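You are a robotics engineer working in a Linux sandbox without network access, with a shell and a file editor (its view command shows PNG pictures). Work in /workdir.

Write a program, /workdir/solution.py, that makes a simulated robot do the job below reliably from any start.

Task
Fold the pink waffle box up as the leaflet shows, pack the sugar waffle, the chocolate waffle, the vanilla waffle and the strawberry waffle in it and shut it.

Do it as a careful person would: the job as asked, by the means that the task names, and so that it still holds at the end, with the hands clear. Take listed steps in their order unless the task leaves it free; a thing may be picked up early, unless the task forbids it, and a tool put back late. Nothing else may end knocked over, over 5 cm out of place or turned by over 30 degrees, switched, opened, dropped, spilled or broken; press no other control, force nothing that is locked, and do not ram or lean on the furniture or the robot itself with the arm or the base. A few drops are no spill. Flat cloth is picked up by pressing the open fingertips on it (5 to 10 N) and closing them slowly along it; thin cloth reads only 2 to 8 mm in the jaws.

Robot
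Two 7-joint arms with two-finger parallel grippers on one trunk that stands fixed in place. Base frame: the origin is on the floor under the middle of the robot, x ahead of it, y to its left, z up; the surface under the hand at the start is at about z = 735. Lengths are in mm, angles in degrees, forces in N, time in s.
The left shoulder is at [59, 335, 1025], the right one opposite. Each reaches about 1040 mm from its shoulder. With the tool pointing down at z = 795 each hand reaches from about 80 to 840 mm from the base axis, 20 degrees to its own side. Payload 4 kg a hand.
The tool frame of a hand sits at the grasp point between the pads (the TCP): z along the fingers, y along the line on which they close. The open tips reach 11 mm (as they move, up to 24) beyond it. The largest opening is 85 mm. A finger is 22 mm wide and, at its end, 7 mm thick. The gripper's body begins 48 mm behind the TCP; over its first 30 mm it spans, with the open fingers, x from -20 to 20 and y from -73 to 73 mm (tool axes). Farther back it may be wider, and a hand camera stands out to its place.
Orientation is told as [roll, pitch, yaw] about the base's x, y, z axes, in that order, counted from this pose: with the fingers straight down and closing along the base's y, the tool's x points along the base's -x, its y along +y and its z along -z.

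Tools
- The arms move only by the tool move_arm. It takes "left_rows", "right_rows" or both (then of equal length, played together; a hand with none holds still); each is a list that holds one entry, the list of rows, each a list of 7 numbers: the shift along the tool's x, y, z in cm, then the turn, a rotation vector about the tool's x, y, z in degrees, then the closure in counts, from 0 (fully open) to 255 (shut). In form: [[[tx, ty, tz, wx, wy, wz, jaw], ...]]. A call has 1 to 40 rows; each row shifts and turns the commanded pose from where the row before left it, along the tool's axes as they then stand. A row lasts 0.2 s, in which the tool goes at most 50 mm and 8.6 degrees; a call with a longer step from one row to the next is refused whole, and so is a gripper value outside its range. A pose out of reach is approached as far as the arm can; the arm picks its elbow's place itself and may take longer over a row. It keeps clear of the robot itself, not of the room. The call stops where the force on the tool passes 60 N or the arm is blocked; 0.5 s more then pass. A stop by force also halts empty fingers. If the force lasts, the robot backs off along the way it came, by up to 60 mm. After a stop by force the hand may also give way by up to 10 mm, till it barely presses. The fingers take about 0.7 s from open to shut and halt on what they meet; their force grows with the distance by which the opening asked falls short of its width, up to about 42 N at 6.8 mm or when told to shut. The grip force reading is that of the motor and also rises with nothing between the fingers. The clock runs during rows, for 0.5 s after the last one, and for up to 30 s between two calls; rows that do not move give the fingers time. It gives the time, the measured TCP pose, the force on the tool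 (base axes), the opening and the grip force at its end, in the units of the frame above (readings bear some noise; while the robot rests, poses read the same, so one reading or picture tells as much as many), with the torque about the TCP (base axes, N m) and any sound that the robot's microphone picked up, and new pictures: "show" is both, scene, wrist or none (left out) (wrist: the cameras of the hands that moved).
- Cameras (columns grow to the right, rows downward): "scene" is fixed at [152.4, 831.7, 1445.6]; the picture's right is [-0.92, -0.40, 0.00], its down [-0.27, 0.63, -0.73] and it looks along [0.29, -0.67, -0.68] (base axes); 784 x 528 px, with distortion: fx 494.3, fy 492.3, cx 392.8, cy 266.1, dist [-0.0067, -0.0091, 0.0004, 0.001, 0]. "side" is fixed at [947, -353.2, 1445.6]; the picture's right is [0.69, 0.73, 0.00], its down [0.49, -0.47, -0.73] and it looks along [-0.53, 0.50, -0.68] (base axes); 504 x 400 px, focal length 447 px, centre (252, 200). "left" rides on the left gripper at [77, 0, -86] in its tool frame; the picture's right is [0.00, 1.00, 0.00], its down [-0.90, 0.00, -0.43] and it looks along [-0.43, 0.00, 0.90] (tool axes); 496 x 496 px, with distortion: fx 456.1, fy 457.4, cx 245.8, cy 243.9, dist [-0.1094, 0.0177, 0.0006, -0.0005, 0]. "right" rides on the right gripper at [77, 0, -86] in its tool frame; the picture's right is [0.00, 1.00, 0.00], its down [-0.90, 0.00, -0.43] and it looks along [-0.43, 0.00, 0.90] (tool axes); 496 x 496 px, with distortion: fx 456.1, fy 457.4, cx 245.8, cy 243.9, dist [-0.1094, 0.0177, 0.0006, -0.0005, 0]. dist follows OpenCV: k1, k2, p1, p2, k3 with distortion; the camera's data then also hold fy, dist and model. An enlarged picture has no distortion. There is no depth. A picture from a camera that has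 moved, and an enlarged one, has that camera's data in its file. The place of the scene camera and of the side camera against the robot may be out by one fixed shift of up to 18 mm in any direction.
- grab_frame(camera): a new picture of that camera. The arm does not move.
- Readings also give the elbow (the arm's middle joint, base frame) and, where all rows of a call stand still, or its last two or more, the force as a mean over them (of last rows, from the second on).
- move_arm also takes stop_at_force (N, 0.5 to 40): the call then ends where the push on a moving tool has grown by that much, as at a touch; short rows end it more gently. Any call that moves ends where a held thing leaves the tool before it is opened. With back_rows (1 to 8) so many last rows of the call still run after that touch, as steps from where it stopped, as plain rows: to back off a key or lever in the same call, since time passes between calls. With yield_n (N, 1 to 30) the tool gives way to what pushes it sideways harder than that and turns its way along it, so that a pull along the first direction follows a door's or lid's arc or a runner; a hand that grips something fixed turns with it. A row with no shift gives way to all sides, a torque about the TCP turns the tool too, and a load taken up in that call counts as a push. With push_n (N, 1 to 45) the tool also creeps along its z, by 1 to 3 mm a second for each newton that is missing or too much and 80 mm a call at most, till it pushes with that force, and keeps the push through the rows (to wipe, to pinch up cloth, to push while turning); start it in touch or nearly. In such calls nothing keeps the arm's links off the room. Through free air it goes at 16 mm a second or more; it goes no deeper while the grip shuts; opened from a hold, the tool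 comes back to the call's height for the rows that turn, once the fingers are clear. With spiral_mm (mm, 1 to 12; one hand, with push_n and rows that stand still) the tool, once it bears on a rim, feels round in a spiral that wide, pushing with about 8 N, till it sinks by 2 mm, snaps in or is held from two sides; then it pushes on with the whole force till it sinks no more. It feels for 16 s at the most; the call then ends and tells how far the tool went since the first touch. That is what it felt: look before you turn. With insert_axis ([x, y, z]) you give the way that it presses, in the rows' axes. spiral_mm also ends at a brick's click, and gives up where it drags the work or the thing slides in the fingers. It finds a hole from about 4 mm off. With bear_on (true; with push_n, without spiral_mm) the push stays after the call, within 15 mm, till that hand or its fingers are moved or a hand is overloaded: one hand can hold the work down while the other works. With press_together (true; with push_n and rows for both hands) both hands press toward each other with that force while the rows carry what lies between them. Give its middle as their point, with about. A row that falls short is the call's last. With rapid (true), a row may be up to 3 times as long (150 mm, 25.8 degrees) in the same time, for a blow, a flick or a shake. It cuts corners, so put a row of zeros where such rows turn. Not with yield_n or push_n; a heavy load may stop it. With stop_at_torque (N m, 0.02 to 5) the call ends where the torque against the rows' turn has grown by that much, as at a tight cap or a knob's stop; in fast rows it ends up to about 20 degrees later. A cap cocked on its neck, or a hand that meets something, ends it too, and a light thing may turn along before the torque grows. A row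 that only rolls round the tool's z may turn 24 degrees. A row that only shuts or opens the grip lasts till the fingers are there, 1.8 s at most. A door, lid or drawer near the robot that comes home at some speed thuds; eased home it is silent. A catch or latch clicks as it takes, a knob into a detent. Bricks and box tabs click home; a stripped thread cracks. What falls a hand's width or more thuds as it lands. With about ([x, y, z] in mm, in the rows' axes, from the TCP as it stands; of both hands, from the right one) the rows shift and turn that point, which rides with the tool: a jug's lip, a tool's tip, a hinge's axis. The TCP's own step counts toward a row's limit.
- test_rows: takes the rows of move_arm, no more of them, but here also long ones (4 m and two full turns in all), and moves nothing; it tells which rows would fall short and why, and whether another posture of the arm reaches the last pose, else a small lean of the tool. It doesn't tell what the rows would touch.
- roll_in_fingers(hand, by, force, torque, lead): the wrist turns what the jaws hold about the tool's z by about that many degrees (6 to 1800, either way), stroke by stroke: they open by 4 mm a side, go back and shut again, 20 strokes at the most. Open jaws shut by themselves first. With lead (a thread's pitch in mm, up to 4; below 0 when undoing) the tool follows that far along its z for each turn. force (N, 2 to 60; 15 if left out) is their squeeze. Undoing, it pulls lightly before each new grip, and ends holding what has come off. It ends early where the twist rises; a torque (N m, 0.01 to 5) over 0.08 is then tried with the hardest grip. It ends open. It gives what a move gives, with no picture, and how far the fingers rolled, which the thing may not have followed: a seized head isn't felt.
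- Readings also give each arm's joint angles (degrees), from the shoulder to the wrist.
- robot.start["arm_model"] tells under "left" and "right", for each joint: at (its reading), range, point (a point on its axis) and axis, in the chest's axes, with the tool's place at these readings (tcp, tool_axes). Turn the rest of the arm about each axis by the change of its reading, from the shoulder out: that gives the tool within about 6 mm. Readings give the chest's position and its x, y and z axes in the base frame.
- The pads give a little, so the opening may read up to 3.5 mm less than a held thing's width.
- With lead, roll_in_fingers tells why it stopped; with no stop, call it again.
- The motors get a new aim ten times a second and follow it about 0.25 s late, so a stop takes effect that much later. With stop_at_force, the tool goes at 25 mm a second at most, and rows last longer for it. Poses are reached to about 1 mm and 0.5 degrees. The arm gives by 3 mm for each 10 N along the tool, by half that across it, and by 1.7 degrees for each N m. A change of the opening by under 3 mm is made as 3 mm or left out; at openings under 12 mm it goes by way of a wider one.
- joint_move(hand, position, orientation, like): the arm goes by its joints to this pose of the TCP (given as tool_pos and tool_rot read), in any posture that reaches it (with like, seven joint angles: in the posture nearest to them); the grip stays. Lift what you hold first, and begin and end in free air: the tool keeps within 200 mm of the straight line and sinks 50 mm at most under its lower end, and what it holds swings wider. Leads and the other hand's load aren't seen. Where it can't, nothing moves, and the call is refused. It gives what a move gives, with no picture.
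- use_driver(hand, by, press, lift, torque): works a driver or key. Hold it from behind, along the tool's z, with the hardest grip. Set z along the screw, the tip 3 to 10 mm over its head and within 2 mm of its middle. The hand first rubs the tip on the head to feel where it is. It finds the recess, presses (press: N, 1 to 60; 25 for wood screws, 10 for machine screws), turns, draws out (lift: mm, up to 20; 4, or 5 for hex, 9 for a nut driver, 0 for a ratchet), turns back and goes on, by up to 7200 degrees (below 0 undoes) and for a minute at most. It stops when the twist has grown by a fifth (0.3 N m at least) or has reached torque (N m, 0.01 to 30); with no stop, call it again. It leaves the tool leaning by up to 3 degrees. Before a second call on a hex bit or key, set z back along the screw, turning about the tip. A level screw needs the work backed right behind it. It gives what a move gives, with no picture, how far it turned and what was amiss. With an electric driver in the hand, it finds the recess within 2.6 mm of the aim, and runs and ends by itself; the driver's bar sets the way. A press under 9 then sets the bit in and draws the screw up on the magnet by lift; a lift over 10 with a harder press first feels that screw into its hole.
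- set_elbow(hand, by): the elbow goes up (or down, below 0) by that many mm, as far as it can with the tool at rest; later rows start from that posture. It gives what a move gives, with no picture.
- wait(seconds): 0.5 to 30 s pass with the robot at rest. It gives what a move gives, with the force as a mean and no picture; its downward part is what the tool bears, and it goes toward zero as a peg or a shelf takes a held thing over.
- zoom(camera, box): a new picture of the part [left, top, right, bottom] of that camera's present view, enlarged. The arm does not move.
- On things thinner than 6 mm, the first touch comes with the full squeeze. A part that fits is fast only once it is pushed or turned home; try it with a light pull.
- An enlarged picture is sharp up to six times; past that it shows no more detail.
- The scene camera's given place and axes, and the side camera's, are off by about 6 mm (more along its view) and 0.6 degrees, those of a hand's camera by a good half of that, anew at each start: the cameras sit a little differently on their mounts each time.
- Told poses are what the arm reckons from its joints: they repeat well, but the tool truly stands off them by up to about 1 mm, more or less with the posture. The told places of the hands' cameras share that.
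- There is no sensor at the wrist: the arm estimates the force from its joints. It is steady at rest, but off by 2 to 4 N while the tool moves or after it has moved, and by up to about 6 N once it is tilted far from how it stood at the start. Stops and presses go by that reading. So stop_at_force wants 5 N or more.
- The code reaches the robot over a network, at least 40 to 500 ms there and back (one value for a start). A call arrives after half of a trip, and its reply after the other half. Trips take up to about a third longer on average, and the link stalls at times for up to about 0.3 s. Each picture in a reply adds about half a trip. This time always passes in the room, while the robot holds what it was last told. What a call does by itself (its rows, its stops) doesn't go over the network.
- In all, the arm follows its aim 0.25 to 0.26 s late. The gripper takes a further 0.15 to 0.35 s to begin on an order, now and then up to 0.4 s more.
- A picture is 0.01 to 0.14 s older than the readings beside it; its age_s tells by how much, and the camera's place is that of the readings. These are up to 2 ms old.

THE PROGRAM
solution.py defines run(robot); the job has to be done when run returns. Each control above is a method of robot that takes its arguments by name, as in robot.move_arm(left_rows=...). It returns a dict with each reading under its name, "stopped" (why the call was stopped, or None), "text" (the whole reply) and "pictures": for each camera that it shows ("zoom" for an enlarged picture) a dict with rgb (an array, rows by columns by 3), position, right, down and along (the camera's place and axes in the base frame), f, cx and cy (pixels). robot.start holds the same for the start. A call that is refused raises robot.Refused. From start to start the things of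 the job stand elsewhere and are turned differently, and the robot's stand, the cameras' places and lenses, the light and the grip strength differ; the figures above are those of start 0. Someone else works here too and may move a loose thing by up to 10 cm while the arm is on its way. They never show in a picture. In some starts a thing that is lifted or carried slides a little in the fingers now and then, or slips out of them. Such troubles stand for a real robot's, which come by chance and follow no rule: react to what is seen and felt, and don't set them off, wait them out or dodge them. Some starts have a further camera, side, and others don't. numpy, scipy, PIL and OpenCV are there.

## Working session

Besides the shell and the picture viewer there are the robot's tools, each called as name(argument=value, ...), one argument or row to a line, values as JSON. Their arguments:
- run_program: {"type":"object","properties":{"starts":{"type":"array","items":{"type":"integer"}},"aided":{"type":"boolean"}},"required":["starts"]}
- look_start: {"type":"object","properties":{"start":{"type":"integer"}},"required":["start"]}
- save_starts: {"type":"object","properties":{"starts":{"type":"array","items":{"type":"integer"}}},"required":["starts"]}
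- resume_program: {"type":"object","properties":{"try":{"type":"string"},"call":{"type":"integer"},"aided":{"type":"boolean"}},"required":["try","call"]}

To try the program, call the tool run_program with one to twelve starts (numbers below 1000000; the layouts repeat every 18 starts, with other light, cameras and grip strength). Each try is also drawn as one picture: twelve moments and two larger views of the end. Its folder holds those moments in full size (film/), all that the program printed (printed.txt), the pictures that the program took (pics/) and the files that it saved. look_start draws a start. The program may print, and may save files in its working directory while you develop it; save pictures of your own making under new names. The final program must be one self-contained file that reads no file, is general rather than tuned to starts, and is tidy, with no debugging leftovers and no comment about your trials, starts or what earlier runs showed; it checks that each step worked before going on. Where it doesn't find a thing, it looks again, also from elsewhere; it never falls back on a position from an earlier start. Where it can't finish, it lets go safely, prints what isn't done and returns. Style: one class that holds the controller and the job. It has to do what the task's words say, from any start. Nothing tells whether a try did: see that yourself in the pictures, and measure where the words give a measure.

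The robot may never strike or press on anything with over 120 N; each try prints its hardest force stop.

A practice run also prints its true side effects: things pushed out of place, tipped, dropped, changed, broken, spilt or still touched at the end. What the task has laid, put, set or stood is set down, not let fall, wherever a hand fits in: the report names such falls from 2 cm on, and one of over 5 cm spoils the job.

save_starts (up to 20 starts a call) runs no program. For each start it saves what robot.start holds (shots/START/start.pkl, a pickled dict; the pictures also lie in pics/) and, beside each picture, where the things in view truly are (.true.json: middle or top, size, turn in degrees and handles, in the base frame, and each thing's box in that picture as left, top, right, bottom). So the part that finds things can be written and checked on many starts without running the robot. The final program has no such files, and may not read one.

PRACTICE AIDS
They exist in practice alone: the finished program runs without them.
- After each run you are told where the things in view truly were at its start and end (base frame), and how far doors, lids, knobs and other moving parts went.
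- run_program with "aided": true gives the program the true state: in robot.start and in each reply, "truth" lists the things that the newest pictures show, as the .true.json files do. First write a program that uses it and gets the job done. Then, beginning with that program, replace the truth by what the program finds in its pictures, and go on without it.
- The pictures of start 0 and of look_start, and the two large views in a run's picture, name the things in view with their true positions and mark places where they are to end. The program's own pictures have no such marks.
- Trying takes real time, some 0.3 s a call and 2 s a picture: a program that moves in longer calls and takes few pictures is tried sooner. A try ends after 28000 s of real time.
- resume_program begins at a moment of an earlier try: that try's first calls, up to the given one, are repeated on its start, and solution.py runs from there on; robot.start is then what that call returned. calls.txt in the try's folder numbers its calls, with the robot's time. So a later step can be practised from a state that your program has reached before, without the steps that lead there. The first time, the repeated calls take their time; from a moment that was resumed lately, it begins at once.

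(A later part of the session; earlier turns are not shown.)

```bash
cd /workdir; cat src/d_fold.py src/e_lid.py
```

```text
    # ---------------------------------------------------------------- folding

    def flap_poses(self, hinge, outward, yaw, opening):
        """Gives a function for the poses of a hand that works on a flap with the sides of its two fingers.

        Its arguments: how far the fingers' near sides stand out from the crease, the height of their tips,
        by how much the first finger is higher than the second, and by how much it is nearer to the crease.
        """
        outward = turn(UP, self.box[2]) @ [*outward, 0.0]
        along = np.cross(UP, outward)
        span = opening + PAD_THICKNESS

        def pose(out, height, higher=0.0, nearer=0.0):
            axes = turn(outward, np.degrees(higher / span)) @ turn(UP, np.degrees(nearer / span)) @ self.axes(yaw)
            point = self.at(*hinge, height) + outward * (out + PAD_HALF_WIDTH)
            return point - tip_reach(opening) * axes[:, 2], axes

        return pose, outward

    def catch_edge(self, hand, pose, outward, length, opening, push=9.0, height=70.0):
        """Gets the fingers' sides behind the edge of a flap that lies flat on the table.

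        One finger bears on the edge and lifts it by friction; then the other, still down on the table,
        takes the edge over well above its tip. Gives the table's height, the edge's distance from the
        crease, and the rows of that handover.
        """
        lead = 5.0
        self.travel(hand, *pose(length + 10, 5.0, -0.8, lead), opening, height)
        free = self.force(hand)
        self.move(hand, [pose(length + 10, -5.0, -0.8, lead)], step=2.5, stop_at_force=6.0)
        floor = self.pose(hand)[0][2] - pose(length + 10, 0.0, -0.8, lead)[0][2] - 0.4
        out = length + lead / 2 - push * GIVE_SIDEWAYS
        self.move(hand, [pose(length + 8, floor, -0.8, lead), pose(out, floor, -0.8, lead)], step=2.5)
        for _ in range(2):
            missing = push - (self.force(hand) - free) @ outward
            if abs(missing) < 2.0:
                break
            out -= np.clip(missing * GIVE_SIDEWAYS, -4, 4)
            self.move(hand, [pose(out, floor, -0.8, lead)], step=2.5)
        way = [pose(out - 0.4 * t, floor + 3.5 * t, -0.8 + 7 * t, lead) for t in np.linspace(0.25, 1, 4)]
        way += [pose(out - 0.4, floor + 3.5, 6.2, lead * t) for t in np.linspace(0.5, -1, 4)]
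        way += [pose(out - 1.0 - 0.5 * t, floor + 3.5 + 2.5 * t, 6.2 * (1 - t), -lead) for t in np.linspace(0.33, 1, 3)]
        return floor, out - lead / 2 + push * GIVE_SIDEWAYS, way

    def fold_flap(self, hand, hinge, outward, length, angle, yaw, opening=70.0, dwell=7.0):
        """Folds a flat flap over to this angle and keeps it there till the crease has set."""
        pose, outward = self.flap_poses(hinge, outward, yaw, opening)
        floor, edge, way = self.catch_edge(hand, pose, outward, length, opening)
        overlap = 9.0
        for a in np.arange(25.0, 86.0, 6.0):
            squeeze = np.interp(a, [25, 45, 85], [6.5, 5.0, 1.0])
            way.append(pose(length * cos(a) + (edge - length) - squeeze, floor + length * sin(a) - overlap))
        radius = length - overlap - 2
        over = [pose(radius * cos(a) + (edge - length) - 1.0 * sin(a), floor + 1 + radius * sin(a) + 0.5 * cos(a))
                for a in np.linspace(92, angle, 2 + int((angle - 92) / 8))]
        self.move(hand, way + over)
        self.rest(dwell)
        self.move(hand, over[::-2] + [pose(18.0, floor + radius), pose(18.0, floor + length + 12)])

    def fold_ear(self, hand, side, end, axes):
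        """Swings an ear inward with one finger, while the other backs its side wall from outside."""
        angle = 146.0

        def pose(a, opening, gap=0.0):
            pushing = min(1.0, a / 90.0)
            inward = 40 * sin(a) - (gap + 10.0) * (1 - pushing) - PAD_THICKNESS * (a <= 90) * pushing
            along = 40 * cos(a) + PAD_HALF_WIDTH * pushing
            middle = self.at(side * (HALF_X - inward + opening / 2), end * (EAR_Y + along), 17.0)
            return (*self.tip_at(middle, axes, opening), opening)

        def backed(a):
            return max(40 * sin(a) + 2.0, 16.0)

        self.travel(hand, *pose(0.0, 22.0, 14.0), height=70.0)
        way = [pose(a, 22.0) for a in (0.0, 15.0, 30.0)] + [pose(30.0, opening) for opening in (29.0, 36.0, 43.0, 50.0, 50.0)]
        way += [pose(a, 50.0) for a in np.linspace(45, 105, 5)]
        way += [pose(a, backed(a) + 6 * (angle - a) / (angle - 105)) for a in np.linspace(105, angle, 5)[1:]]
        self.move(hand, way)
        self.rest(4.5)
        self.move(hand, [pose(120.0, 50.0), pose(100.0, 50.0), pose(80.0, 50.0), pose(62.0, 50.0)])

    def raise_front(self, hand):
        """Lifts the front wall, with the rim and the inner wall that hang on it, off the table and stands it up."""
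        length, opening = WALL + RIM + INNER, 60.0
        pose, outward = self.flap_poses((0, -HALF_Y), (0, -1), -90.0, opening)
        floor, edge, way = self.catch_edge(hand, pose, outward, length, opening, push=7.0)
        for a in np.arange(11.0, 88.0, 4.0):
            radius = np.interp(a, [10, 30], [length - 1, length - 3])
            squeeze = np.interp(a, [10, 45, 85], [5.0, 4.0, 1.0])
            overlap = np.interp(a, [10, 50, 85], [9.0, 11.0, 18.0])
            way.append(pose(radius * cos(a) + (edge - length) - squeeze, floor + radius * sin(a) - overlap))
        self.move(hand, way)
        self.rest(2.0)
        self.move(hand, [pose(40.0, 70.0), pose(100.0, 55.0), pose(115.0, 55.0)], step=20.0)

    def straddle(self, outer, height, opening, lean=0.0):
        """The pose of a hand across the front wall, given the y of its outer finger's pad."""
        return (*self.tip_at(self.at(0, outer + opening / 2 * cos(lean), height), self.axes(0, -8, lean), opening), opening)

    def roll_front(self, hand):
        """Rolls the inner wall over the ears with one finger, till the other has come down outside the front wall."""
        self.move(hand, [self.straddle(-236.0, 55.0, 46.0)])
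        way = [self.straddle(-196.0, 62.0, 46.0), self.straddle(-164.0, 74.0, 46.0)]
        way += [self.straddle(-129 + 38 * cos(a) - PAD_THICKNESS, 51 + 33 * sin(a), 46.0) for a in np.linspace(95, 0, 9)]
        self.move(hand, way, step=12.0)

    def regain_front(self, hand):
        """Stands a rolled front wall that has sprung back up again, with one finger over its inner wall."""
        self.travel(hand, *self.straddle(-175.0, 20.0, 40.0, -35.0), height=70.0)
        way = [self.straddle(-125.0, 20.0, 40.0, -35.0), self.straddle(-88.0, 32.0, 40.0, -35.0)]
        self.move(hand, way + [self.straddle(-88.0, 32.0, 40.0, lean) for lean in np.linspace(-30, 0, 7)], step=8.0)

    def pinch_front(self, hand):
        """Pinches the inner wall against the front wall.

        First the hand rises, so that the tabs ride over the floor; then it pinches again as it sinks, so that they enter their slots.
        """
        outer = -HALF_Y - CARD / 2
        place, axes = self.aim[hand]
        way = [(np.r_[place[:2], self.straddle(outer, 36.0, 46.0)[0][2]], axes), self.straddle(outer, 30.0, 38.0)]
        for _ in range(3):
            if not self.move(hand, way + [self.straddle(outer, 8.0, 38.0)], step=5.0, stop_at_force=22.0):
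                raise RuntimeError("the fingers met something at the front wall")
            way = [self.straddle(outer, 8.0, opening) for opening in np.linspace(34, 4, 7)]
            self.move(hand, way + [self.straddle(outer + 2.0, height, 4.0) for height in (8, 8, 10, 12, 14, 16, 16, 16)])
            if self.reading[hand + "_width"] < 10.5:
                break
            way = [self.straddle(outer, 16.0, 38.0)] * 4
        way = [self.straddle(outer - 6.0, height, 20.0) for height in (16, 16, 16, 16, 25, 34, 34, 30)]
        self.move(hand, way + [self.straddle(outer + 2.0, height, 4.0) for height in (26, 22, 18, 14, 10, 6, 6)])
        place, axes = self.pose(hand)
        self.move(hand, [(place, axes)] * 2 + [(place, axes, 30.0)] * 4 + [self.straddle(outer - 11.0, 80.0, 30.0)])

    def lock_front(self, hand):
        """Presses the rim down, till the inner wall's two tabs have clicked into their slots."""
        over = self.tip_at(self.at(0, -HALF_Y + RIM / 2, WALL + 13), self.axes(0), 0.0)
        self.travel(hand, *over, 0.0, height=70.0)
        self.move(hand, [over] * 3)
        for depth in (17.0, 12.0):
            if self.clicks < 2:
                self.shift(hand, -depth * UP, step=3.0, stop_at_force=25.0)
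        self.move(hand, [over], step=15.0)
        if self.clicks < 2:
            raise RuntimeError("the inner wall's tabs have not clicked home")

    def make_wall(self, side):
        self.hold(RIGHT, -70 if side > 0 else 30, 0, self.axes(-90, 0, -20), against=(0 if side > 0 else 3, 0))
        self.fold_flap(LEFT, (side * HALF_X, 0), (side, 0), WALL, 140.0, 0.0)

    def make_ears(self, end):
        """Swings in those of the two ears at this end of the box that are not yet in."""
        if end > 0:
            self.hold(RIGHT, 0, -35, self.axes(-90, 0, -20), push=20.0)
        else:
            self.hold(LEFT, 0, 88, self.axes(0, 10), push=20.0)
        for side, name in ((1, "far"), (-1, "near")):
            if end > 0 and self.angles[name + " back ear"] < 60.0:
                self.fold_ear(LEFT, side, end, self.axes(90))
            if end < 0 and self.angles[name + " front ear"] < 60.0:
                self.fold_ear(RIGHT, side, end, self.axes(-90, 0, -12 if side > 0 else 0))

    def make_front(self):
        self.hold(LEFT, 0, 88, self.axes(0, 10))
        self.clicks = 0
        if self.angles["rim"] + self.angles["inner wall"] < 50.0:
            self.raise_front(RIGHT)
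            self.roll_front(RIGHT)
        elif self.angles["front wall"] < 70.0:
            self.regain_front(RIGHT)
        else:
            self.travel(RIGHT, *self.straddle(-97.5, 62.0, 46.0), height=70.0)
        self.pinch_front(RIGHT)
        self.lock_front(RIGHT)

    def make_wing(self, side):
        middle = LID_Y + 95.0
        self.travel(LEFT, self.at(side * 175, middle, 95), self.axes(0), 55.0, height=70.0)
        self.hold(RIGHT, -62 if side > 0 else 25, middle - 10, self.axes(-90, 0, -36), against=(0 if side > 0 else 3, 0))
        self.fold_flap(LEFT, (side * LID_HALF_X, middle), (side, 0), WING, 155.0, 0.0, opening=55.0)

    def make_flap(self):
        """Creases the lid's flap only so far that it still springs against the front wall, which keeps the lid shut."""
        self.travel(LEFT, self.at(0, 370, 95), self.axes(270), 70.0, height=70.0)
        self.hold(RIGHT, 0, 195, self.axes(-90, 0, -36), against=(0, 3))
        self.fold_flap(LEFT, (0, LID_Y + LID), (0, 1), FLAP, 103.0, 270.0)

    def raise_back(self):
        """Takes the lid by a wing, close to the back wall, and swings it upright, which creases that wall."""
        self.hold(RIGHT, -22, 5, self.axes(-90, 0, -38), push=22.0)
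        axes = self.axes(90, 0, 50)
        place = self.at(LID_HALF_X, LID_Y + 27, 14) - tip_reach(0.0) * axes[:, 2]
        hinge = self.at(0, HALF_Y, CARD / 2)

        def pose(angle, back=0.0):
            swing = turn(self.along(1, 0, 0), angle)
            return hinge + swing @ (place - back * axes[:, 2] - hinge), swing @ axes

        self.travel(LEFT, *pose(0.0, 60.0), 30.0, height=70.0)
        self.move(LEFT, [pose(0.0), (*pose(0.0), 0.0)] + [pose(0.0)] * 4)
        self.move(LEFT, [pose(a) for a in np.linspace(5, 90, 18)])
        self.rest(8.0)
        self.move(LEFT, [pose(a) for a in np.linspace(85, 50, 6)] + [(*pose(50.0), 30.0)] * 4 + [pose(50.0, 70.0)])

    def lid_pusher(self, angle, gap=0.0):
        """The pose in which the left hand's front finger holds the lid at this angle to the table.

        Up to 90 degrees the back wall swings with the lid. Toward the end the finger comes straight down,
        and the hand's other finger passes behind the back wall, with this gap.
        """
        lean, opening = 33.0, 76.0
        axes = self.axes(180, 0, lean)
        wall, reach = min(angle, 90.0), opening * cos(lean) - 1.0 - gap
        radius = min(140.0, reach / max(-cos(angle), 1e-6))
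        contact = np.array([HALF_Y + WALL * cos(wall) + radius * cos(angle) + sin(angle),
                            CARD / 2 + WALL * sin(wall) + radius * sin(angle) - cos(angle)])
        corner = opening / 2 + PAD_THICKNESS * (angle < 180.0 - lean)
        middle = contact + corner * np.array([cos(lean), -sin(lean)])
        return self.at(0, *middle) - tip_reach(opening) * axes[:, 2], axes, opening

    def flap_pusher(self, lid, slope, radius=28.0):
        """The pose in which the right hand's fingertips hold the flap at this slope, with the lid this far open."""
        lean = 28.0
        axes = self.axes(-90, 0, -lean)
        root = np.array([HALF_Y - LID * cos(lid), CARD / 2 + WALL + LID * sin(lid)])
        contact = root - radius * np.array([cos(slope), sin(slope)]) - [1.0, 0.0]
        middle = contact - PAD_HALF_WIDTH * np.array([cos(lean), sin(lean)])
        return self.at(0, *middle) - tip_reach(FULL_OPENING) * axes[:, 2], axes

    def shut_lid(self):
        """Brings the lid over, tucks its flap in behind the front wall and presses it home."""
        self.hold(RIGHT, 0, -HALF_Y + 1.0, self.axes(-90, 0, -28), push=12.0, level=WALL - 1, height=90.0)
        place, axes, opening = self.lid_pusher(22.0)
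        self.travel(LEFT, place + self.along(0, 50, 0), axes, opening, height=190.0)
        self.move(LEFT, [self.lid_pusher(a, 4.0) for a in np.arange(22.0, 123.0, 4.0)])
        self.lift_off(RIGHT)
        self.move(RIGHT, [self.flap_pusher(24.0, 10.0, 75.0)])
        self.move(LEFT, [self.lid_pusher(a, 4.0) for a in np.arange(126.0, 157.0, 3.0)] + [self.lid_pusher(156.0)])
        self.move(RIGHT, [self.flap_pusher(24.0, slope) for slope in np.arange(10.0, 91.0, 5.0)] + [self.flap_pusher(22.0, 88.0, 27.0)])
        for lid, radius in ((20.0, 30.0), (16.0, 30.0), (13.0, 24.0), (10.0, 16.0)):
            self.move(LEFT, [self.lid_pusher(180.0 - lid)])
            self.move(RIGHT, [self.flap_pusher(lid, 88.0, radius)])
        self.shift(RIGHT, self.along(0, -70, 30))
        self.move(LEFT, [self.lid_pusher(a) for a in np.arange(172.0, 186.0, 2.0)], stop_at_force=12.0)
        self.rest(6.0)
        self.shift(LEFT, self.along(0, 10, 20), step=5.0)
```

```bash
cd /workdir; cat src/f_pack.py src/g_job.py src/z_run.py
```

```text
    # ---------------------------------------------------------------- packing

    def look_down(self, point, height=190.0):
        """A view from the right hand's camera, straight down on a point."""
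        self.travel(RIGHT, np.array([point[0], point[1] - 30.0, TABLE + height]), attitude(-90, 0, -25), FULL_OPENING)
        return self.take(RIGHT)[0]

    def seek_waffle(self, flavour, places):
        """Looks at these places, then all round the tray, till it finds a waffle; gives its pose and its top's height."""
        around = [self.tray[:2] + offset for offset in ((0, 0), (0, 180), (0, -150), (120, 0), (-80, 0))]
        for place in list(places) + around + [self.box[:2]]:
            view = self.look_down(place, 230.0)
            for pose, kind in self.find_waffles(view, place):
                if kind == flavour:
                    self.locate_neighbours([view])
                    on_tray = np.all(np.abs(within(self.tray, placed(pose, [[0, 0, 0]])[0])[:2]) < TRAY[:2])
                    return pose, WAFFLE[2] + (4.0 if on_tray else CARD if self.in_box(pose, 0.0) else 0.0)
        raise RuntimeError(f"the {flavour} waffle is not to be found")

    def in_box(self, pose, size=1.0):
        """Whether a waffle's corners, or with size 0 its middle, lie within the walls."""
        corners = within(self.box, placed(pose, grid([-1, 1], [-1, 1], [0]) * WAFFLE * size))
        return bool(np.all(np.abs(corners[:, :2]) < (HALF_X, HALF_Y)))

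    def waffle_near(self, flavour, pose, top):
        """The pose of that waffle as the right hand's camera shows it now, or None."""
        found = self.find_waffles(self.take(RIGHT)[0], pose, top, reach=90.0)
        return next((pose for pose, kind in found if kind == flavour), None)

    def pick(self, flavour, pose, top):
        """Takes a waffle by its long sides, with a light grip, and lifts it."""
        def grasp(tips):
            return self.tip_at(np.array([*pose[:2], TABLE + tips]), attitude(-45 + wrap(pose[2] + 45, 180)), 50.0)

        self.travel(RIGHT, *grasp(top + 45.0), 62.0 if self.in_box(pose, 0.0) else 68.0, height=70.0)
        pose = self.waffle_near(flavour, pose, top)
        if pose is None:
            raise RuntimeError(f"the {flavour} waffle is not where it was")
        depth = top - (5.5 if self.in_box(pose, 0.0) else 10.0)
        self.move(RIGHT, [grasp(top + 20.0), grasp(top + 8.0)])
        if not self.move(RIGHT, [grasp(depth)], step=4.0, stop_at_force=8.0):
            raise RuntimeError(f"the fingers met something at the {flavour} waffle")
        self.move(RIGHT, [(*grasp(depth), 47.5)])
        self.rest(0.5)
        self.carrying = True
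        self.shift(RIGHT, (70.0 - depth) * UP, step=20.0)
        return top - depth

    def lay(self, flavour, bite):
        """Carries the waffle over its bed, sees how it sits in the fingers by now, and sets it down."""
        x, y, tips = BEDS[flavour]
        for _ in range(2):
            before = self.box
            self.travel(RIGHT, *self.tip_at(self.at(x, y, 70.0), self.axes(0), 50.0), height=70.0)
            self.locate_box(self.take())
            if np.linalg.norm(self.box - before) < 6.0:
                break
        pose = self.waffle_near(flavour, self.at(x, y, 0), 70.0 + bite)
        if pose is None:
            raise RuntimeError(f"the {flavour} waffle is not in the fingers")
        swing = wrap(self.box[2] - pose[2], 180.0)
        place, axes = self.aim[RIGHT]
        place = self.at(x, y, 0) + turn(UP, swing) @ (place - [*pose[:2], TABLE])
        axes = turn(UP, swing) @ axes
        lowest = max(tips, CARD + WAFFLE[2] - bite)
        self.move(RIGHT, [(place, axes), (place + (lowest + 25.0 - 70.0) * UP, axes)], step=20.0)
        self.move(RIGHT, [(place + (lowest - 70.0) * UP, axes)], step=4.0, stop_at_force=8.0)
        self.move(RIGHT, [(*self.aim[RIGHT], 58.0)])
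        self.carrying = False
        self.shift(RIGHT, 70.0 * UP)

    def packed(self):
        """The flavours of the waffles that lie in their beds."""
        view = self.look_down(self.at(0, 0, 0))
        return {flavour for pose, flavour in self.find_waffles(view, self.box, CARD + WAFFLE[2], reach=130.0)
                if self.in_box(pose) and np.linalg.norm(pose[:2] - self.at(*BEDS[flavour])[:2]) < 15.0}

    def pack(self):
        """Packs the waffles one by one; one that slips or is moved is looked for again."""
        packed, places = self.packed(), []
        for _ in range(10):
            flavour = next((flavour for flavour in BEDS if flavour not in packed), None)
            if flavour is None:
                return
            try:
                self.lay(flavour, self.pick(flavour, *self.seek_waffle(flavour, places)))
                places = []
            except RuntimeError as trouble:
                places = [self.aim[RIGHT][0][:2]]
                self.recover(trouble)
                self.check()
            packed = self.packed()
        raise RuntimeError(f"the {flavour} waffle did not get into the box")

    # ---------------------------------------------------------------- room

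    def clearance(self, points):
        """For each set of points: the least distance to the leaflet's face and to the tray with its waffles."""
        leaflet, tray = within(self.leaflet, points), np.abs(within(self.tray, points))
        gaps = np.maximum(LEAFLET_SLOPE * leaflet[..., 2] - leaflet[..., 0], np.abs(leaflet[..., 1]) - LEAFLET_HALF_WIDTH - 25.0)
        return np.minimum(gaps, np.max(tray - TRAY - (6.0, 6.0, 18.0), -1)).min(-1)

    def margin(self, step, poses):
        """For each pose of the box: the room that the box and the hands have to spare in this step."""
        margin = self.clearance(placed(poses, self.box_points()))
        for hand, x, y, z, yaw, lean, opening in STATIONS[step]:
            axes = attitude(yaw, 0.0, lean)
            tcp = np.array([x, y, z]) - tip_reach(opening) * axes[:, 2]
            reach = np.linalg.norm(placed(poses, [tcp - WRIST_TO_TCP * axes[:, 2]])[:, 0] - self.shoulder[hand], axis=1)
            room = self.clearance(placed(poses, tcp + hand_corners(opening) @ axes.T))
            lever = np.linalg.norm((placed(poses, [[x, y, z]])[:, 0] - self.shoulder[hand])[:, :2], axis=1) * (z == CARD)
            margin = np.min([margin, room, reach - SHORTEST_REACH, LONGEST_REACH - reach, PRESSING_REACH - lever], 0)
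        return margin

    def best_place(self, step):
        """A pose for the box that suits this step and as many of the next ones as may be, and has a free way to it."""
        stage, ideal = next(stage for stage in STAGES if step in stage[0])
        poses = np.add(ideal, grid(steps(60.0, 4.0), steps(160.0, 8.0), steps(12.0, 3.0)))
        margins = np.minimum.accumulate([self.margin(name, poses) for name in stage[stage.index(step):]])
        served = np.sum(margins > 3.0, 0)
        worth = 100.0 * served + np.minimum(margins[np.maximum(served - 1, 0), np.arange(len(poses))], 20.0)
        worth -= np.abs(poses - ideal) @ (0.1, 0.05, 0.7)
        points = self.box_points()
        least = min(self.clearance(placed(self.box, points)), 5.0) - 2.0
        for pose in poses[np.argsort(-worth)[:500]]:
            if self.clearance(placed(np.linspace(self.box, pose, 8), points)).min() > least:
                return pose
        raise RuntimeError(f"there is no room for the {step}")

    def make_room(self, step):
        """Slides the box to a better place if this step can't be done well where it lies."""
        walls = ["front wall"] if self.angles["back wall"] > 20.0 else [wall for wall in HANDLES if self.angles[wall] > 60.0]
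        ideal = next(ideal for stage, ideal in STAGES if step in stage)
        for _ in range(2 if walls else 0):
            margin = self.margin(step, self.box[None])[0]
            askew = abs(self.box[2]) > 15.0 or self.box[0] < ideal[0] - 40.0
            if margin > 10.0 and not askew:
                return
            goal = self.best_place(step)
            if margin > self.margin(step, goal[None])[0] - 6.0 and not askew:
                return
            if HANDLES[walls[0]][0] == LEFT:
                self.travel(RIGHT, np.array([goal[0] - 20.0, min(goal[1], self.box[1]) - 200.0, TABLE + 190.0]), attitude(-90, 0, -35))
            self.drag(walls[0], goal)
            self.check()

    # ---------------------------------------------------------------- the job

    def let_go(self):
        """Frees both hands from whatever they do; a waffle that is still held is set down first."""
        if self.carrying and self.reading["right_width"] > 48.2:
            self.shift(RIGHT, (TABLE + 10.0 + tip_reach(50.0) - self.aim[RIGHT][0][2]) * UP, step=5.0, stop_at_force=8.0)
        self.carrying = False
        for hand in (LEFT, RIGHT):
            if hand in self.relief:
                self.lift_off(hand)
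            self.aim[hand] = self.pose(hand)
            self.move(hand, [(*self.aim[hand], min(FULL_OPENING, self.reading[hand + "_width"] + 12.0))])
            self.shift(hand, max(0.0, TABLE + 110.0 - self.aim[hand][0][2]) * UP)

    def stand_back(self):
        """Takes the hands off the box, to where their cameras look down on its body and on its lid."""
        for hand in list(self.relief):
            self.lift_off(hand)
        ways = [(LEFT, self.at(0, 230, 250), self.axes(90, 0, 25)), (RIGHT, self.at(0, -120, 235), self.axes(-90, 0, -35))]
        for hand, *pose in ways[::-1] if within(self.box, self.aim[RIGHT][0])[1] > 50.0 else ways:
            self.travel(hand, *pose, FULL_OPENING)

    def recover(self, trouble):
        """Gets both arms free and into their usual postures after a step has gone wrong."""
        print(f"Trying again: {trouble}.")
        self.let_go()
        self.stand_back()
        for hand in (LEFT, RIGHT):
            self.swing_to(hand, *self.aim[hand])

    def check(self, expected=()):
        """Looks at the box; tells whether these creases stand within their ranges (least, usual, most)."""
        expected = dict(expected)
        self.angles.update({crease: usual for crease, (_, usual, _) in expected.items()})
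        for _ in range(3):
            before = self.box
            self.stand_back()
            views = self.take()
            if self.locate_box(views, list(expected)) and np.linalg.norm(self.box - before) < 60.0:
                self.locate_neighbours(views)
                return all(least <= self.angles[crease] <= most for crease, (least, _, most) in expected.items())
        raise RuntimeError("the box is not to be made out")

    def survey(self):
        """Finds the blank, the tray and the leaflet, and trues the cameras on the blank's outline."""
        views = [make_view(*item) for item in self.robot.start["pictures"].items()]
        for attempt in range(3):
            self.box, _ = self.search(views, "pink", self.patch(views, "pink", 300.0), 130.0, 180.0, self.box_points(), step=18.0)
            self.fit_box(views, reaches=(25.0, 12.0))
            aside = min(self.box[1] - 380.0, self.aim[LEFT][0][1] - 260.0) - 80.0 * attempt
            self.swing_to(RIGHT, np.array([340.0, aside, TABLE + 360.0]), attitude(-10.0))
            self.swing_to(LEFT, self.at(0, 90, 320), attitude(15.0))
            views += self.take(LEFT, RIGHT)
            for x, y, yaw in ((40, 200, 180), (0, 120, 265)):
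                self.travel(LEFT, self.at(x, y, 320), attitude(yaw))
                views += self.take(LEFT)
            self.stand_back()
            views += self.take()
            self.travel(RIGHT, self.at(0, -100, 260), attitude(-170.0, 0.0, -20.0))
            views += self.take(RIGHT)
            self.fit_box(views, cameras=list(self.mounts), reaches=(25.0, 12.0, 6.0, 3.0))
            self.locate_neighbours(views)
            if max(map(self.on_table_colour, views)) < 0.08 and self.tray is not None and self.leaflet is not None:
                return
            self.mounts = {camera: np.zeros(6) for camera in self.mounts}
            self.tray = self.leaflet = None
            views = self.take()
        raise RuntimeError("the blank, the tray and the leaflet were not all found")

    def fold(self, step, action, expected):
        """Does a step till the box shows its result."""
        for _ in range(4):
            try:
                self.make_room(step)
                action()
                if self.check(expected):
                    return
            except RuntimeError as trouble:
                self.recover(trouble)
                self.check(expected)
        raise RuntimeError(f"the {step} would not fold")

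    def plan(self):
        """The steps of the job: their names, what does them, and the angles at which they leave their creases."""
        square, ear, wing, rolled = (78.0, 88.0, 110.0), (55.0, 88.0, 130.0), (80.0, 90.0, 110.0), (60.0, 90.0, 120.0)
        walls = [("far wall", lambda: self.make_wall(1), {"far wall": square}),
                 ("near wall", lambda: self.make_wall(-1), {"near wall": square})]
        if self.margin("far wall", self.box[None]) < min(0.0, self.margin("near wall", self.box[None])):
            walls.reverse()
        return walls + [
            ("back ears", lambda: self.make_ears(1), {"far back ear": ear, "near back ear": ear}),
            ("front ears", lambda: self.make_ears(-1), {"far front ear": ear, "near front ear": ear}),
            ("front wall", self.make_front, {"front wall": (82.0, 90.0, 98.0), "rim": rolled, "inner wall": rolled}),
            ("far wing", lambda: self.make_wing(1), {"far wing": wing}),
            ("near wing", lambda: self.make_wing(-1), {"near wing": wing}),
            ("flap", self.make_flap, {"flap": (45.0, 60.0, 100.0)}),
            ("back wall", self.raise_back, {"back wall": (25.0, 38.0, 70.0)}),
            ("packing", self.pack, {}),
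            ("lid", self.shut_lid, {"back wall": (80.0, 88.0, 98.0), "lid": (84.0, 93.0, 105.0), "flap": rolled}),
        ]

    def work(self):
        """Does the job; where it can't be finished, lets go and tells what is left to do."""
        undone = ["whole job"]
        try:
            self.survey()
            plan = self.plan()
            for index, step in enumerate(plan):
                undone = [name for name, *_ in plan[index:]]
                self.fold(*step)
            print("The box is folded, packed and shut.")
        except (RuntimeError, self.robot.Refused) as trouble:
            print(f"Giving up: {trouble}. Not done: {', '.join(undone)}.")
            self.let_go()


def run(robot):
    WaffleBoxJob(robot).work()
```

```bash
cd /workdir; cat src/dev.py build.py off.py exp.py; ls runs | tail -30
```

```text
# ======================================================================== development only
import json, pickle, base64, time, traceback, builtins
np.set_printoptions(precision=1, suppress=True, linewidth=220)
PIV = {'right side': (106.3, 0), 'left side': (-106.3, 0), 'back wall': (0, 85.5), 'front wall': (0, -85.5)}
TRUE = {'far wall': 'right side', 'near wall': 'left side', 'far front ear': 'right front ear', 'far back ear': 'right back ear', 'near front ear': 'left front ear',
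        'near back ear': 'left back ear', 'rim': 'wall top', 'far wing': 'right lid wing', 'near wing': 'left lid wing', 'flap': 'lid flap'}
def log(*a):
    with open('log.txt', 'a') as f: builtins.print(*a, file=f)
def print(*a):
    builtins.print(*a); log('PRINT', *a)
def segd(a, b, c, d):
    t = np.linspace(0, 1, 25)[:, None]; return np.linalg.norm((a + t * (b - a))[:, None] - (c + t * (d - c))[None], axis=2).min()
class Spy:
    def __init__(s, robot):
        s.r = robot; s.start = dict(robot.start); s.Refused = robot.Refused; s.job = None; s.n = 0; s.truth = {}; s.note(robot.start)
    def note(s, r):
        for x in r.get('truth') or []: s.truth[x['name'].replace('pink waffle box ', '')] = dict(x, n=s.n)
    def __getattr__(s, name):
        f = getattr(s.r, name)
        def call(**k):
            r = f(**k); s.n += 1; j = s.job; s.note(r)
            open('texts.txt', 'a').write(f'### {s.n} {name}\n' + r['text'] + '\n')
            if name in ('move_arm', 'joint_move', 'set_elbow'):
                ch = []
                for h in (LEFT, RIGHT):
                    tcp, ax, pts, _ = j.kinematics(h, np.array(r[h + '_joint angles'])); ch.append([pts[1], pts[3], pts[5], tcp - 100 * ax[:, 2]])
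                gap = min(segd(*ch[0][a:a + 2], *ch[1][b:b + 2]) for a in range(3) for b in range(3))
                for h in (LEFT, RIGHT):
                    if h + '_rows' in k or k.get('hand') == h:
                        Rb = turn(UP, j.box[2]); p = np.array(r[h + '_tool_pos'])
                        R = Rotation.from_euler('xyz', r[h + '_tool_rot'], degrees=True).as_matrix() @ TOOL_DOWN
                        tip = Rb.T @ (p + tip_reach(min(85, r[h + '_width'])) * R[:, 2] - j.at(0, 0, 0))
                        log(f"#{s.n} {r['clock']:.0f}s {h[0]} tip", tip, 'lag', Rb.T @ (j.aim[h][0] - p), 'att', np.round(attitude_of(Rb.T @ R)).astype(int), 'F', Rb.T @ r[h + '_wrist_force'], f"w{r[h + '_width']} g{r[h + '_gripper_force']}", 'q', np.round(r[h + '_joint angles']).astype(int), f'gap{gap:.0f}', ('STOP ' + r['stopped'][:90] if 'as much as' not in r['stopped'] else 'touch') if r['stopped'] else '')
            if name not in ('grab_frame', 'zoom'):
                for l in r['text'].split('\n'):
                    if l.split(':')[0] not in r and ('allow a turn' not in l or 'out of reach' in l) and 'as much as' not in l or 'out of reach' in l: log('     >', l[:300])
            if r.get('heard'): log('     HEARD', r['heard'])
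            return r
        return call
class Dev(WaffleBoxJob):
    def joints(self, hand):
        return np.array(self.reading[hand + "_joint angles"], float)

    def kinematics(self, hand, joints):
        """The TCP, the tool axes, and each joint's point and axis at these joint angles."""
        arm = self.arms[hand]
        axes = np.array(self.reading["chest axes"], float).T
        shift = np.array(self.reading["chest position"], float)
        points, directions = [], []
        steps = Rotation.from_rotvec(np.radians(joints - arm["at"])[:, None] * np.array(arm["axis"])).as_matrix()
        for point, axis, step in zip(arm["point"], arm["axis"], steps):
            points.append(axes @ point + shift)
            directions.append(axes @ axis)
            axes = axes @ step
            shift = points[-1] - axes @ point
        return axes @ arm["tcp"] + shift, axes @ np.array(arm["tool_axes"]).T, np.array(points), np.array(directions)

    def true_box(s):
        T = s.robot.truth; b = T.get('pink waffle box')
        if not b: return None
        A = [(0, 0)]; P = [b['centre'][:2]]
        for k, v in PIV.items():
            if k in T and T[k]['n'] > b['n'] - 4: A.append(v); P.append(T[k]['pivot'][:2])
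        A = np.array(A, float); P = np.array(P, float)
        f = lambda x: np.r_[(A @ turn(UP, x[2])[:2, :2].T + x[:2] - P).ravel(), x[2] - b['yaw']]
        return least_squares(f, [*b['centre'][:2], b['yaw']]).x
    def true_angles(s):
        T = s.robot.truth
        return {k: T[TRUE.get(k, k)]['now'] for k in PANELS if TRUE.get(k, k) in T and T[TRUE.get(k, k)]['n'] > s.robot.n - 5}
    def take(s, *cams):
        views = super().take(*cams); s.shots += 1
        pickle.dump(dict(views=[dict(camera=v['camera'], lens=v['lens'], position=v['position'], axes=v['axes'], png=cv2.imencode('.png', v['rgb'])[1]) for v in views], truth=s.robot.truth, true_box=s.true_box(), true_angles=s.true_angles(), box=s.box, angles=dict(s.angles), mounts=dict(s.mounts), n=s.robot.n, step=s.now), open(f'shot_{s.robot.n:04d}.pkl', 'wb'))
        return views
    def fit_box(s, *a, **k):
        s.agree = super().fit_box(*a, **k); return s.agree
    def locate_box(s, views, creases=()):
        t0 = time.process_time(); ok = super().locate_box(views, creases); t = s.true_box(); A = s.true_angles(); sh = lambda k: ''.join(w[0] for w in k.split()) + (k[-3] if ' w' in k else '') if ' ' in k else k
        log(f'== #{s.robot.n} {s.now} ok={ok} box', s.box, 'err', None if t is None else s.box - t, f'len {s.agree:.0f} wood', np.array([100 * s.on_table_colour(v) for v in views]).astype(int), ' '.join(f'{sh(k)}={s.angles[k]:.0f}/{A.get(k, "?")}' for k in PANELS if k in creases or abs(s.angles[k] - A.get(k, s.angles[k])) > 5), f'cpu{time.process_time() - t0:.1f}')
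        return ok
    def locate_neighbours(s, views):
        old = s.tray, s.leaflet; super().locate_neighbours(views); T = s.robot.truth
        for k, a, b in (('waffle tray', old[0], s.tray), ('waffle box leaflet', old[1], s.leaflet)):
            t = T.get(k); t = t and (t['centre'][:2], t['yaw'])
            if a is not b or t != s.last.get(k): log('   ', k, b, 'true', t)
            s.last[k] = t
    def find_waffles(s, view, *a, **k):
        found = super().find_waffles(view, *a, **k); T = s.robot.truth
        log('   waffles', *[f"{fl[:4]} {p} " + (f"err {np.r_[p[:2] - T[fl + ' waffle']['centre'][:2], wrap(p[2] - T[fl + ' waffle']['yaw'], 180)]}" if fl + ' waffle' in T else '') for p, fl in found])
        return found
    def drag(s, wall, goal):
        log('DRAG', wall, s.box, '->', goal); super().drag(wall, goal)
    def peek(s):
        for c in ('scene', 'side'):
            if c in s.mounts: s.robot.grab_frame(camera=c)
        t = s.true_box(); A = s.true_angles()
        if t is not None: log('     PEEK', np.r_[within(s.box, np.r_[t[:2], TABLE])[:2], t[2] - s.box[2]], {k: A[k] for k in s.watch if k in A})
    def move(s, *a, **k):
        ok = super().move(*a, **k)
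        if s.now in s.peeks and s.inlid: s.peek()
        return ok
    peeks = (); inlid = False; watch = ('back wall', 'lid', 'flap', 'far wing', 'near wing', 'far back ear', 'near back ear')
    def shut_lid(s):
        s.inlid = True; super().shut_lid(); s.inlid = False
    def make_room(s, step):
        super().make_room(step); log('STEP', step, 'box', s.box, 'margin', s.margin(step, s.box[None]))
    def mark(s, name):
        st = {k: v for k, v in s.__dict__.items() if k not in ('robot', 'reading')}
        pickle.dump(dict(state=st, n=s.robot.n, reading={k: v for k, v in s.reading.items() if k not in ('pictures', 'truth', 'scene', 'side', 'left', 'right')}), open(f'mark_{name.replace(" ", "_")}.pkl', 'wb'))
        log(f'@@ MARK {name} call {s.robot.n} clock {s.reading["clock"]}')
def run(robot):
    key = min(STATE, key=lambda c: abs(c - robot.start['clock'])) if STATE else None
    saved = pickle.loads(base64.b64decode(STATE[key][0])) if STATE else None
    spy = Spy(robot)
    if saved: spy.start = {'pictures': {}, 'arm_model': saved['state']['arms'], **saved['reading'], **spy.start}; spy.n = STATE[key][1]
    j = Dev(spy); j.arms = spy.start['arm_model']; spy.job = j; j.done = []; j.shots = 0; j.now = 'survey'; j.last = {}
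    if saved: j.__dict__.update(saved['state']); j.case = STATE[key][2]; j.aim = {h: j.pose(h) for h in (LEFT, RIGHT)} if spy.n != saved['n'] else j.aim
    try:
        script(j)
    except RuntimeError as e:
        print('TROUBLE', e)
    except Exception:
        print(traceback.format_exc())
def whole(j, until=None):
    if not j.done:
        j.survey(); j.done.append('survey'); j.locate_box(j.take()); log('MOUNTS', {k: np.round(v, 2).tolist() for k, v in j.mounts.items()}); j.mark('survey')
    for step in j.plan():
        if step[0] not in j.done:
            j.now = step[0]; j.fold(*step); j.done.append(step[0]); j.mark(step[0])
            if step[0] == until: return
    print('ALL DONE, clicks', j.clicks)
import sys, glob, base64, pickle
# usage: build.py script.py [run_dir:mark[:call] ...]   |   build.py final
parts = sorted(glob.glob('src/[a-z]_*.py'))
if sys.argv[1] == 'final':
    txt = ''.join(open(p).read() for p in parts)
else:
    txt = ''.join(open(p).read() for p in parts if not p.endswith('z_run.py'))
    state = {}
    for arg in sys.argv[2:]:
        run, mark, *call = arg.split(':'); raw = open(f'runs/{run}/mark_{mark}.pkl', 'rb').read()
        n = int(call[0]) if call else pickle.loads(raw)['n']
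        clock = next(float(l.split()[1]) for l in open(f'runs/{run}/calls.txt') if l.split()[0] == str(n))
        state[clock] = base64.b64encode(raw).decode(), n, arg; print(run, 'resume at call', n, clock)
    txt += open('src/dev.py').read() + f'\nSTATE = {state!r}\n' + open(sys.argv[1]).read()
open('solution.py', 'w').write(txt); compile(txt, 'solution.py', 'exec')
import pickle, glob, numpy as np
txt=''.join(open(p).read() for p in sorted(glob.glob('/workdir/src/[a-z]_*.py')) if 'z_run' not in p)
exec(txt)
np.set_printoptions(precision=1, suppress=True, linewidth=220)
class Fake:
    def __init__(s,k): s.start=pickle.load(open(f'/workdir/shots/{k}/start.pkl','rb'))
def job(k):
    j=WaffleBoxJob(Fake(k)); j.arms=j.robot.start['arm_model']; return j
def chain(j,h,q):
    tcp,ax,pts,d=j.kinematics(h,np.array(q,float)); return np.array([pts[1],pts[3],pts[5],tcp-100*ax[:,2],tcp])
def segd(a,b,c,d):
    t=np.linspace(0,1,41)[:,None]; P=a+t*(b-a); Q=c+t*(d-c); return np.linalg.norm(P[:,None]-Q[None],axis=2).min()
def table(j,ql,qr):
    L=chain(j,LEFT,ql); R=chain(j,RIGHT,qr)
    return np.array([[segd(L[i],L[i+1],R[k],R[k+1]) for k in range(4)] for i in range(4)]),L,R
def shot(path):
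    d=pickle.load(open(path,'rb')); V=[]
    for v in d['views']:
        K=v['lens']; rgb=cv2.imdecode(v['png'],1)
        V.append(make_view(v['camera'],dict(rgb=rgb,f=K[0,0],fy=K[1,1],cx=K[0,2],cy=K[1,2],position=v['position'],right=v['axes'][0],down=v['axes'][1],along=v['axes'][2])))
    d['V']=V; return d
def restore(j,d):
    j.box=d['box'].copy(); j.angles=dict(d['angles']); j.mounts={k:v.copy() for k,v in d['mounts'].items()}
def draw(j,v,reach=3.):
    im=v['rgb'][...,::-1].copy(); m=j.box_mask(v); cs,_=cv2.findContours(m,cv2.RETR_LIST,cv2.CHAIN_APPROX_NONE); cv2.drawContours(im,cs,-1,(0,255,0),1)
    for p in j.outline_matches(v,reach)[3]: cv2.circle(im,tuple(np.round(p).astype(int)),1,(255,0,0),-1)
    return im
def tile(ims,n=4,size=(496,496)):
    ims=[cv2.copyMakeBorder(i[:size[1],:size[0]],0,max(0,size[1]-i.shape[0]),0,max(0,size[0]-i.shape[1]),0) for i in ims]
    while len(ims)%n: ims.append(0*ims[0])
    return np.vstack([np.hstack(ims[i:i+n]) for i in range(0,len(ims),n)])
def script(j):
    j.watch = ('front wall', 'rim', 'inner wall')
    j.now = 'front wall'; j.opening = {LEFT: 85.0, RIGHT: 0.0}; j.inlid = True; j.peeks = ('front wall',)
    mid = -HALF_Y + RIM / 2
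    def pose(z, o): return j.straddle(mid - o / 2, z, o)
    j.move(RIGHT, [pose(62.0, 20.0)] * 3 + [pose(34.0, 20.0)], step=10.0)
    j.move(RIGHT, [pose(30.0, 20.0)] + [pose(z, 4.0) for z in (26., 22., 18., 14., 10., 6., 6.)])
    j.move(RIGHT, [(*j.pose(RIGHT), 4.0)] * 2 + [(*j.pose(RIGHT), 30.0)] * 4 + [pose(80.0, 30.0)])
    j.lock_front(RIGHT)
031_start3
031_start4
031_start6
031_start9
032_start10
032_start13
032_start3
032_start5
032_start6
032_start9
033_start3
034_start3
035_start10
036_start9
037_start108
037_start109
037_start110
037_start111
037_start112
037_start113
037_start115
037_start116
037_start119
037_start120
037_start123
037_start124
038_start109
039_start113
040_start113
041_start113
```

```bash
cd /workdir; grep -E "^==|PRINT|STEP|MARK" runs/037_start115/log.txt | cut -c1-220 | tail -50; ls runs/037_start115/shot_05*
```

```text
== #237 far wing ok=True box [480.5  42.8  -0.1] err [-0.4  0.5  0.1] len 1380 wood [8 0 0 4] fwa=84/89.6 nwa=83/89.0 fwi=111/89.4 cpu0.5
== #244 far wing ok=True box [481.8  44.2  -0. ] err [0.4 0.5 0.2] len 1030 wood [17  0  0  5] fwa=84/89.6 nwa=83/89.0 fwi=111/89.4 cpu0.6
== #259 far wing ok=True box [480.5  43.8   0. ] err [-0.9  1.2  0.3] len 2240 wood [13  6  3  4] fwa=84/89.6 nwa=83/89.0 iwa=90/95.1 fwi=118/97.5 cpu0.8
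STEP far wing box [480.5  43.8   0. ] margin [18.5]
== #265 far wing ok=True box [481.1  43.1  -0. ] err [-0.3  0.5  0.2] len 1500 wood [7 0 0 4] fwa=84/89.6 nwa=83/89.0 fwi=118/97.5 cpu0.5
== #272 far wing ok=True box [481.9  44.6  -0. ] err [-0.1  0.5 -0. ] len 1190 wood [17  0  0  4] fwa=84/89.6 nwa=83/89.0 fwi=118/97.5 cpu0.6
== #287 far wing ok=True box [481.2  44.4   0. ] err [-0.9  1.   0.2] len 2285 wood [14  6  3  4] fwa=84/89.6 nwa=83/88.9 iwa=90/95.1 fwi=101/98.0 cpu0.8
@@ MARK far wing call 287 clock 474.7
STEP near wing box [481.2  44.4   0. ] margin [18.8]
== #293 near wing ok=True box [482.7  43.8  -0.1] err [0.8 0.4 0. ] len 1500 wood [15  0  0  4] fwa=84/89.6 nwa=83/88.9 cpu0.6
== #300 near wing ok=True box [484.2  45.7  -0.2] err [ 1.   0.3 -0. ] len 1205 wood [9 0 0 4] fwa=84/89.6 nwa=83/88.9 fwi=101/95.3 cpu0.5
== #315 near wing ok=True box [482.3  45.4   0. ] err [-0.8  1.   0.2] len 2400 wood [14  6  3  4] fwa=84/89.6 nwa=83/88.9 iwa=90/95.1 fwi=101/95.3 nwi=91/90.3 cpu0.8
@@ MARK near wing call 315 clock 521.3
STEP flap box [482.3  45.4   0. ] margin [23.9]
== #321 flap ok=True box [482.7  44.6  -0.1] err [-0.2  0.2  0.1] len 1590 wood [11  0  2  4] fwa=84/89.6 nwa=83/88.9 fwi=101/95.3 cpu0.6
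== #328 flap ok=True box [482.3  42.8  -0.2] err [-1.4 -2.6  0. ] len 1465 wood [8 0 1 4] fwa=84/89.6 nwa=83/88.9 iwa=90/95.1 fwi=101/95.3 cpu0.6
== #342 flap ok=True box [483.   45.3   0.1] err [-1.   1.2  0.1] len 2210 wood [14  6  3  4] fwa=84/89.6 nwa=83/88.9 iwa=90/95.1 fwi=101/95.3 flap=61/60.5 cpu0.7
@@ MARK flap call 342 clock 570.5
STEP back wall box [483.   45.3   0.1] margin [18.]
== #347 back wall ok=True box [483.2  45.1   0.1] err [-0.8  0.9  0.1] len 1590 wood [15  2  3  5] fwa=84/89.6 nwa=83/88.9 iwa=90/95.1 cpu0.5
== #354 back wall ok=True box [483.2  45.1   0.1] err [-0.8  0.9  0.1] len 1175 wood [17  0  3  5] fwa=84/89.6 nwa=83/88.9 iwa=90/95.1 cpu0.6
== #366 back wall ok=True box [483.6  44.6  -0. ] err [-0.3  1.   0.3] len 2385 wood [5 6 4 4] fwa=84/89.6 nwa=83/88.9 iwa=90/95.1 bwa=39/? fwi=101/89.8 cpu0.9
@@ MARK back wall call 366 clock 607.7
STEP packing box [483.6  44.6  -0. ] margin [23.7]
== #382 packing ok=True box [482.9  44.1  -0.2] err [-0.8  0.5  0.1] len 1785 wood [ 7 11  3  7] fwa=84/89.6 iwa=90/95.1 fwi=101/89.8 cpu0.6
== #405 packing ok=True box [483.5  44.5  -0.3] err [-0.3  0.8 -0.1] len 1405 wood [ 9 14  4  9] nwa=83/88.9 iwa=90/95.1 cpu0.6
== #426 packing ok=True box [483.6  46.2   0.1] err [-0.2  2.6  0.3] len 1750 wood [ 6  6  5 10] fwa=84/89.6 nwa=83/88.9 iwa=90/95.1 cpu0.5
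== #447 packing ok=True box [483.4  45.9  -0.5] err [-0.4  2.3 -0.3] len 1570 wood [ 8 16  4  9] fwa=84/89.6 nwa=83/88.9 iwa=90/95.1 cpu0.6
== #460 packing ok=True box [483.4  44.7  -0.1] err [-0.4  1.1  0.2] len 2470 wood [7 7 4 9] fwa=84/89.6 nwa=83/88.9 iwa=90/95.1 fwi=101/89.8 cpu0.6
@@ MARK packing call 460 clock 728.2
STEP lid box [483.4  44.7  -0.1] margin [23.8]
== #467 lid ok=True box [483.3  46.   -0.1] err [-0.6  2.4  0.2] len 1800 wood [7 0 4 5] fwa=84/89.6 nwa=83/88.9 iwa=90/95.1 fwi=101/89.8 cpu0.6
== #480 lid ok=True box [482.9  44.9  -0.1] err [-1.   1.2  0.2] len 1525 wood [6 1 4 6] fwa=84/89.6 nwa=83/88.9 iwa=90/95.1 fwi=101/89.8 cpu0.6
== #541 lid ok=True box [481.2  47.9   0.1] err [-2.8  1.1  0.1] len 2510 wood [18  2  3  3] fwa=84/89.6 nwa=83/89.6 iwa=90/95.1 bwa=89/87.6 lid=111/94.7 fwi=101/89.8 flap=102/85.1 cpu1.8
STEP lid box [481.2  47.9   0.1] margin [25.9]
== #548 lid ok=True box [482.9  47.4   0. ] err [-1.1  0.6  0. ] len 1240 wood [18  6  3  4] fwa=84/89.6 nwa=83/89.6 iwa=90/95.1 lid=111/94.7 fwi=101/89.8 flap=102/85.1 cpu0.5
== #561 lid ok=False box [481.1  47.6   0.9] err [-2.9  0.8  0.9] len 1335 wood [23  4  1  4] fwa=84/89.6 nwa=83/89.6 iwa=90/95.1 lid=111/94.6 fwi=101/89.8 flap=102/85.2 cpu0.6
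PRINT Trying again: the box is not where it was.
== #594 lid ok=False box [481.   48.    0.1] err [-3.   1.   0.1] len 2540 wood [20  2  2  3] fwa=84/89.6 nwa=83/89.6 iwa=90/95.1 bwa=89/87.6 lid=111/94.6 fwi=101/89.8 flap=102/85.2 cpu1.2
== #604 lid ok=True box [481.3  48.1   0.2] err [-2.7  1.1  0.2] len 2810 wood [17  2  3  3] fwa=84/89.6 nwa=83/89.6 iwa=90/95.1 bwa=89/87.6 lid=121/94.6 fwi=101/89.8 flap=105/85.2 cpu1.2
STEP lid box [481.3  48.1   0.2] margin [26.1]
== #611 lid ok=True box [482.7  47.9   0.2] err [-1.3  0.9  0.2] len 1610 wood [18  0  5  3] fwa=84/89.6 nwa=83/89.6 iwa=90/95.1 lid=121/94.6 fwi=101/89.8 flap=105/85.2 cpu0.6
== #624 lid ok=True box [481.6  47.9   0.4] err [-2.4  0.9  0.4] len 1625 wood [19  3  4  3] fwa=84/89.6 nwa=83/89.6 iwa=90/95.1 lid=121/94.6 fwi=101/89.8 flap=105/85.2 cpu0.6
== #682 lid ok=True box [481.2  47.9   0.2] err [-2.8  1.1  0.2] len 2410 wood [18  2  3  3] fwa=84/89.6 nwa=83/89.6 iwa=90/95.1 bwa=89/87.6 lid=111/94.7 fwi=101/89.8 flap=101/85.1 cpu1.2
STEP lid box [481.2  47.9   0.2] margin [25.8]
== #689 lid ok=False box [482.9  47.6   0.3] err [-1.1  0.8  0.3] len 1140 wood [20  0  4  4] fwa=84/89.6 nwa=83/89.6 iwa=90/95.1 lid=111/94.7 fwi=101/89.8 flap=101/85.1 cpu0.6
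PRINT Trying again: the box is not where it was.
== #719 lid ok=False box [480.6  47.8   0.2] err [-3.4  1.   0.2] len 2495 wood [20  2  3  3] fwa=84/89.6 nwa=83/89.6 iwa=90/95.1 bwa=89/87.6 lid=110/94.7 fwi=101/89.8 flap=101/85.1 cpu1.2
== #729 lid ok=True box [481.7  47.5   0.2] err [-2.3  0.7  0.2] len 2945 wood [17  2  3  3] fwa=84/89.6 nwa=83/89.6 iwa=90/95.1 bwa=89/87.6 lid=121/94.7 fwi=101/89.8 flap=105/85.1 cpu1.2
PRINT TROUBLE the lid would not fold
runs/037_start115/shot_0541.pkl
runs/037_start115/shot_0548.pkl
runs/037_start115/shot_0561.pkl
runs/037_start115/shot_0594.pkl
```

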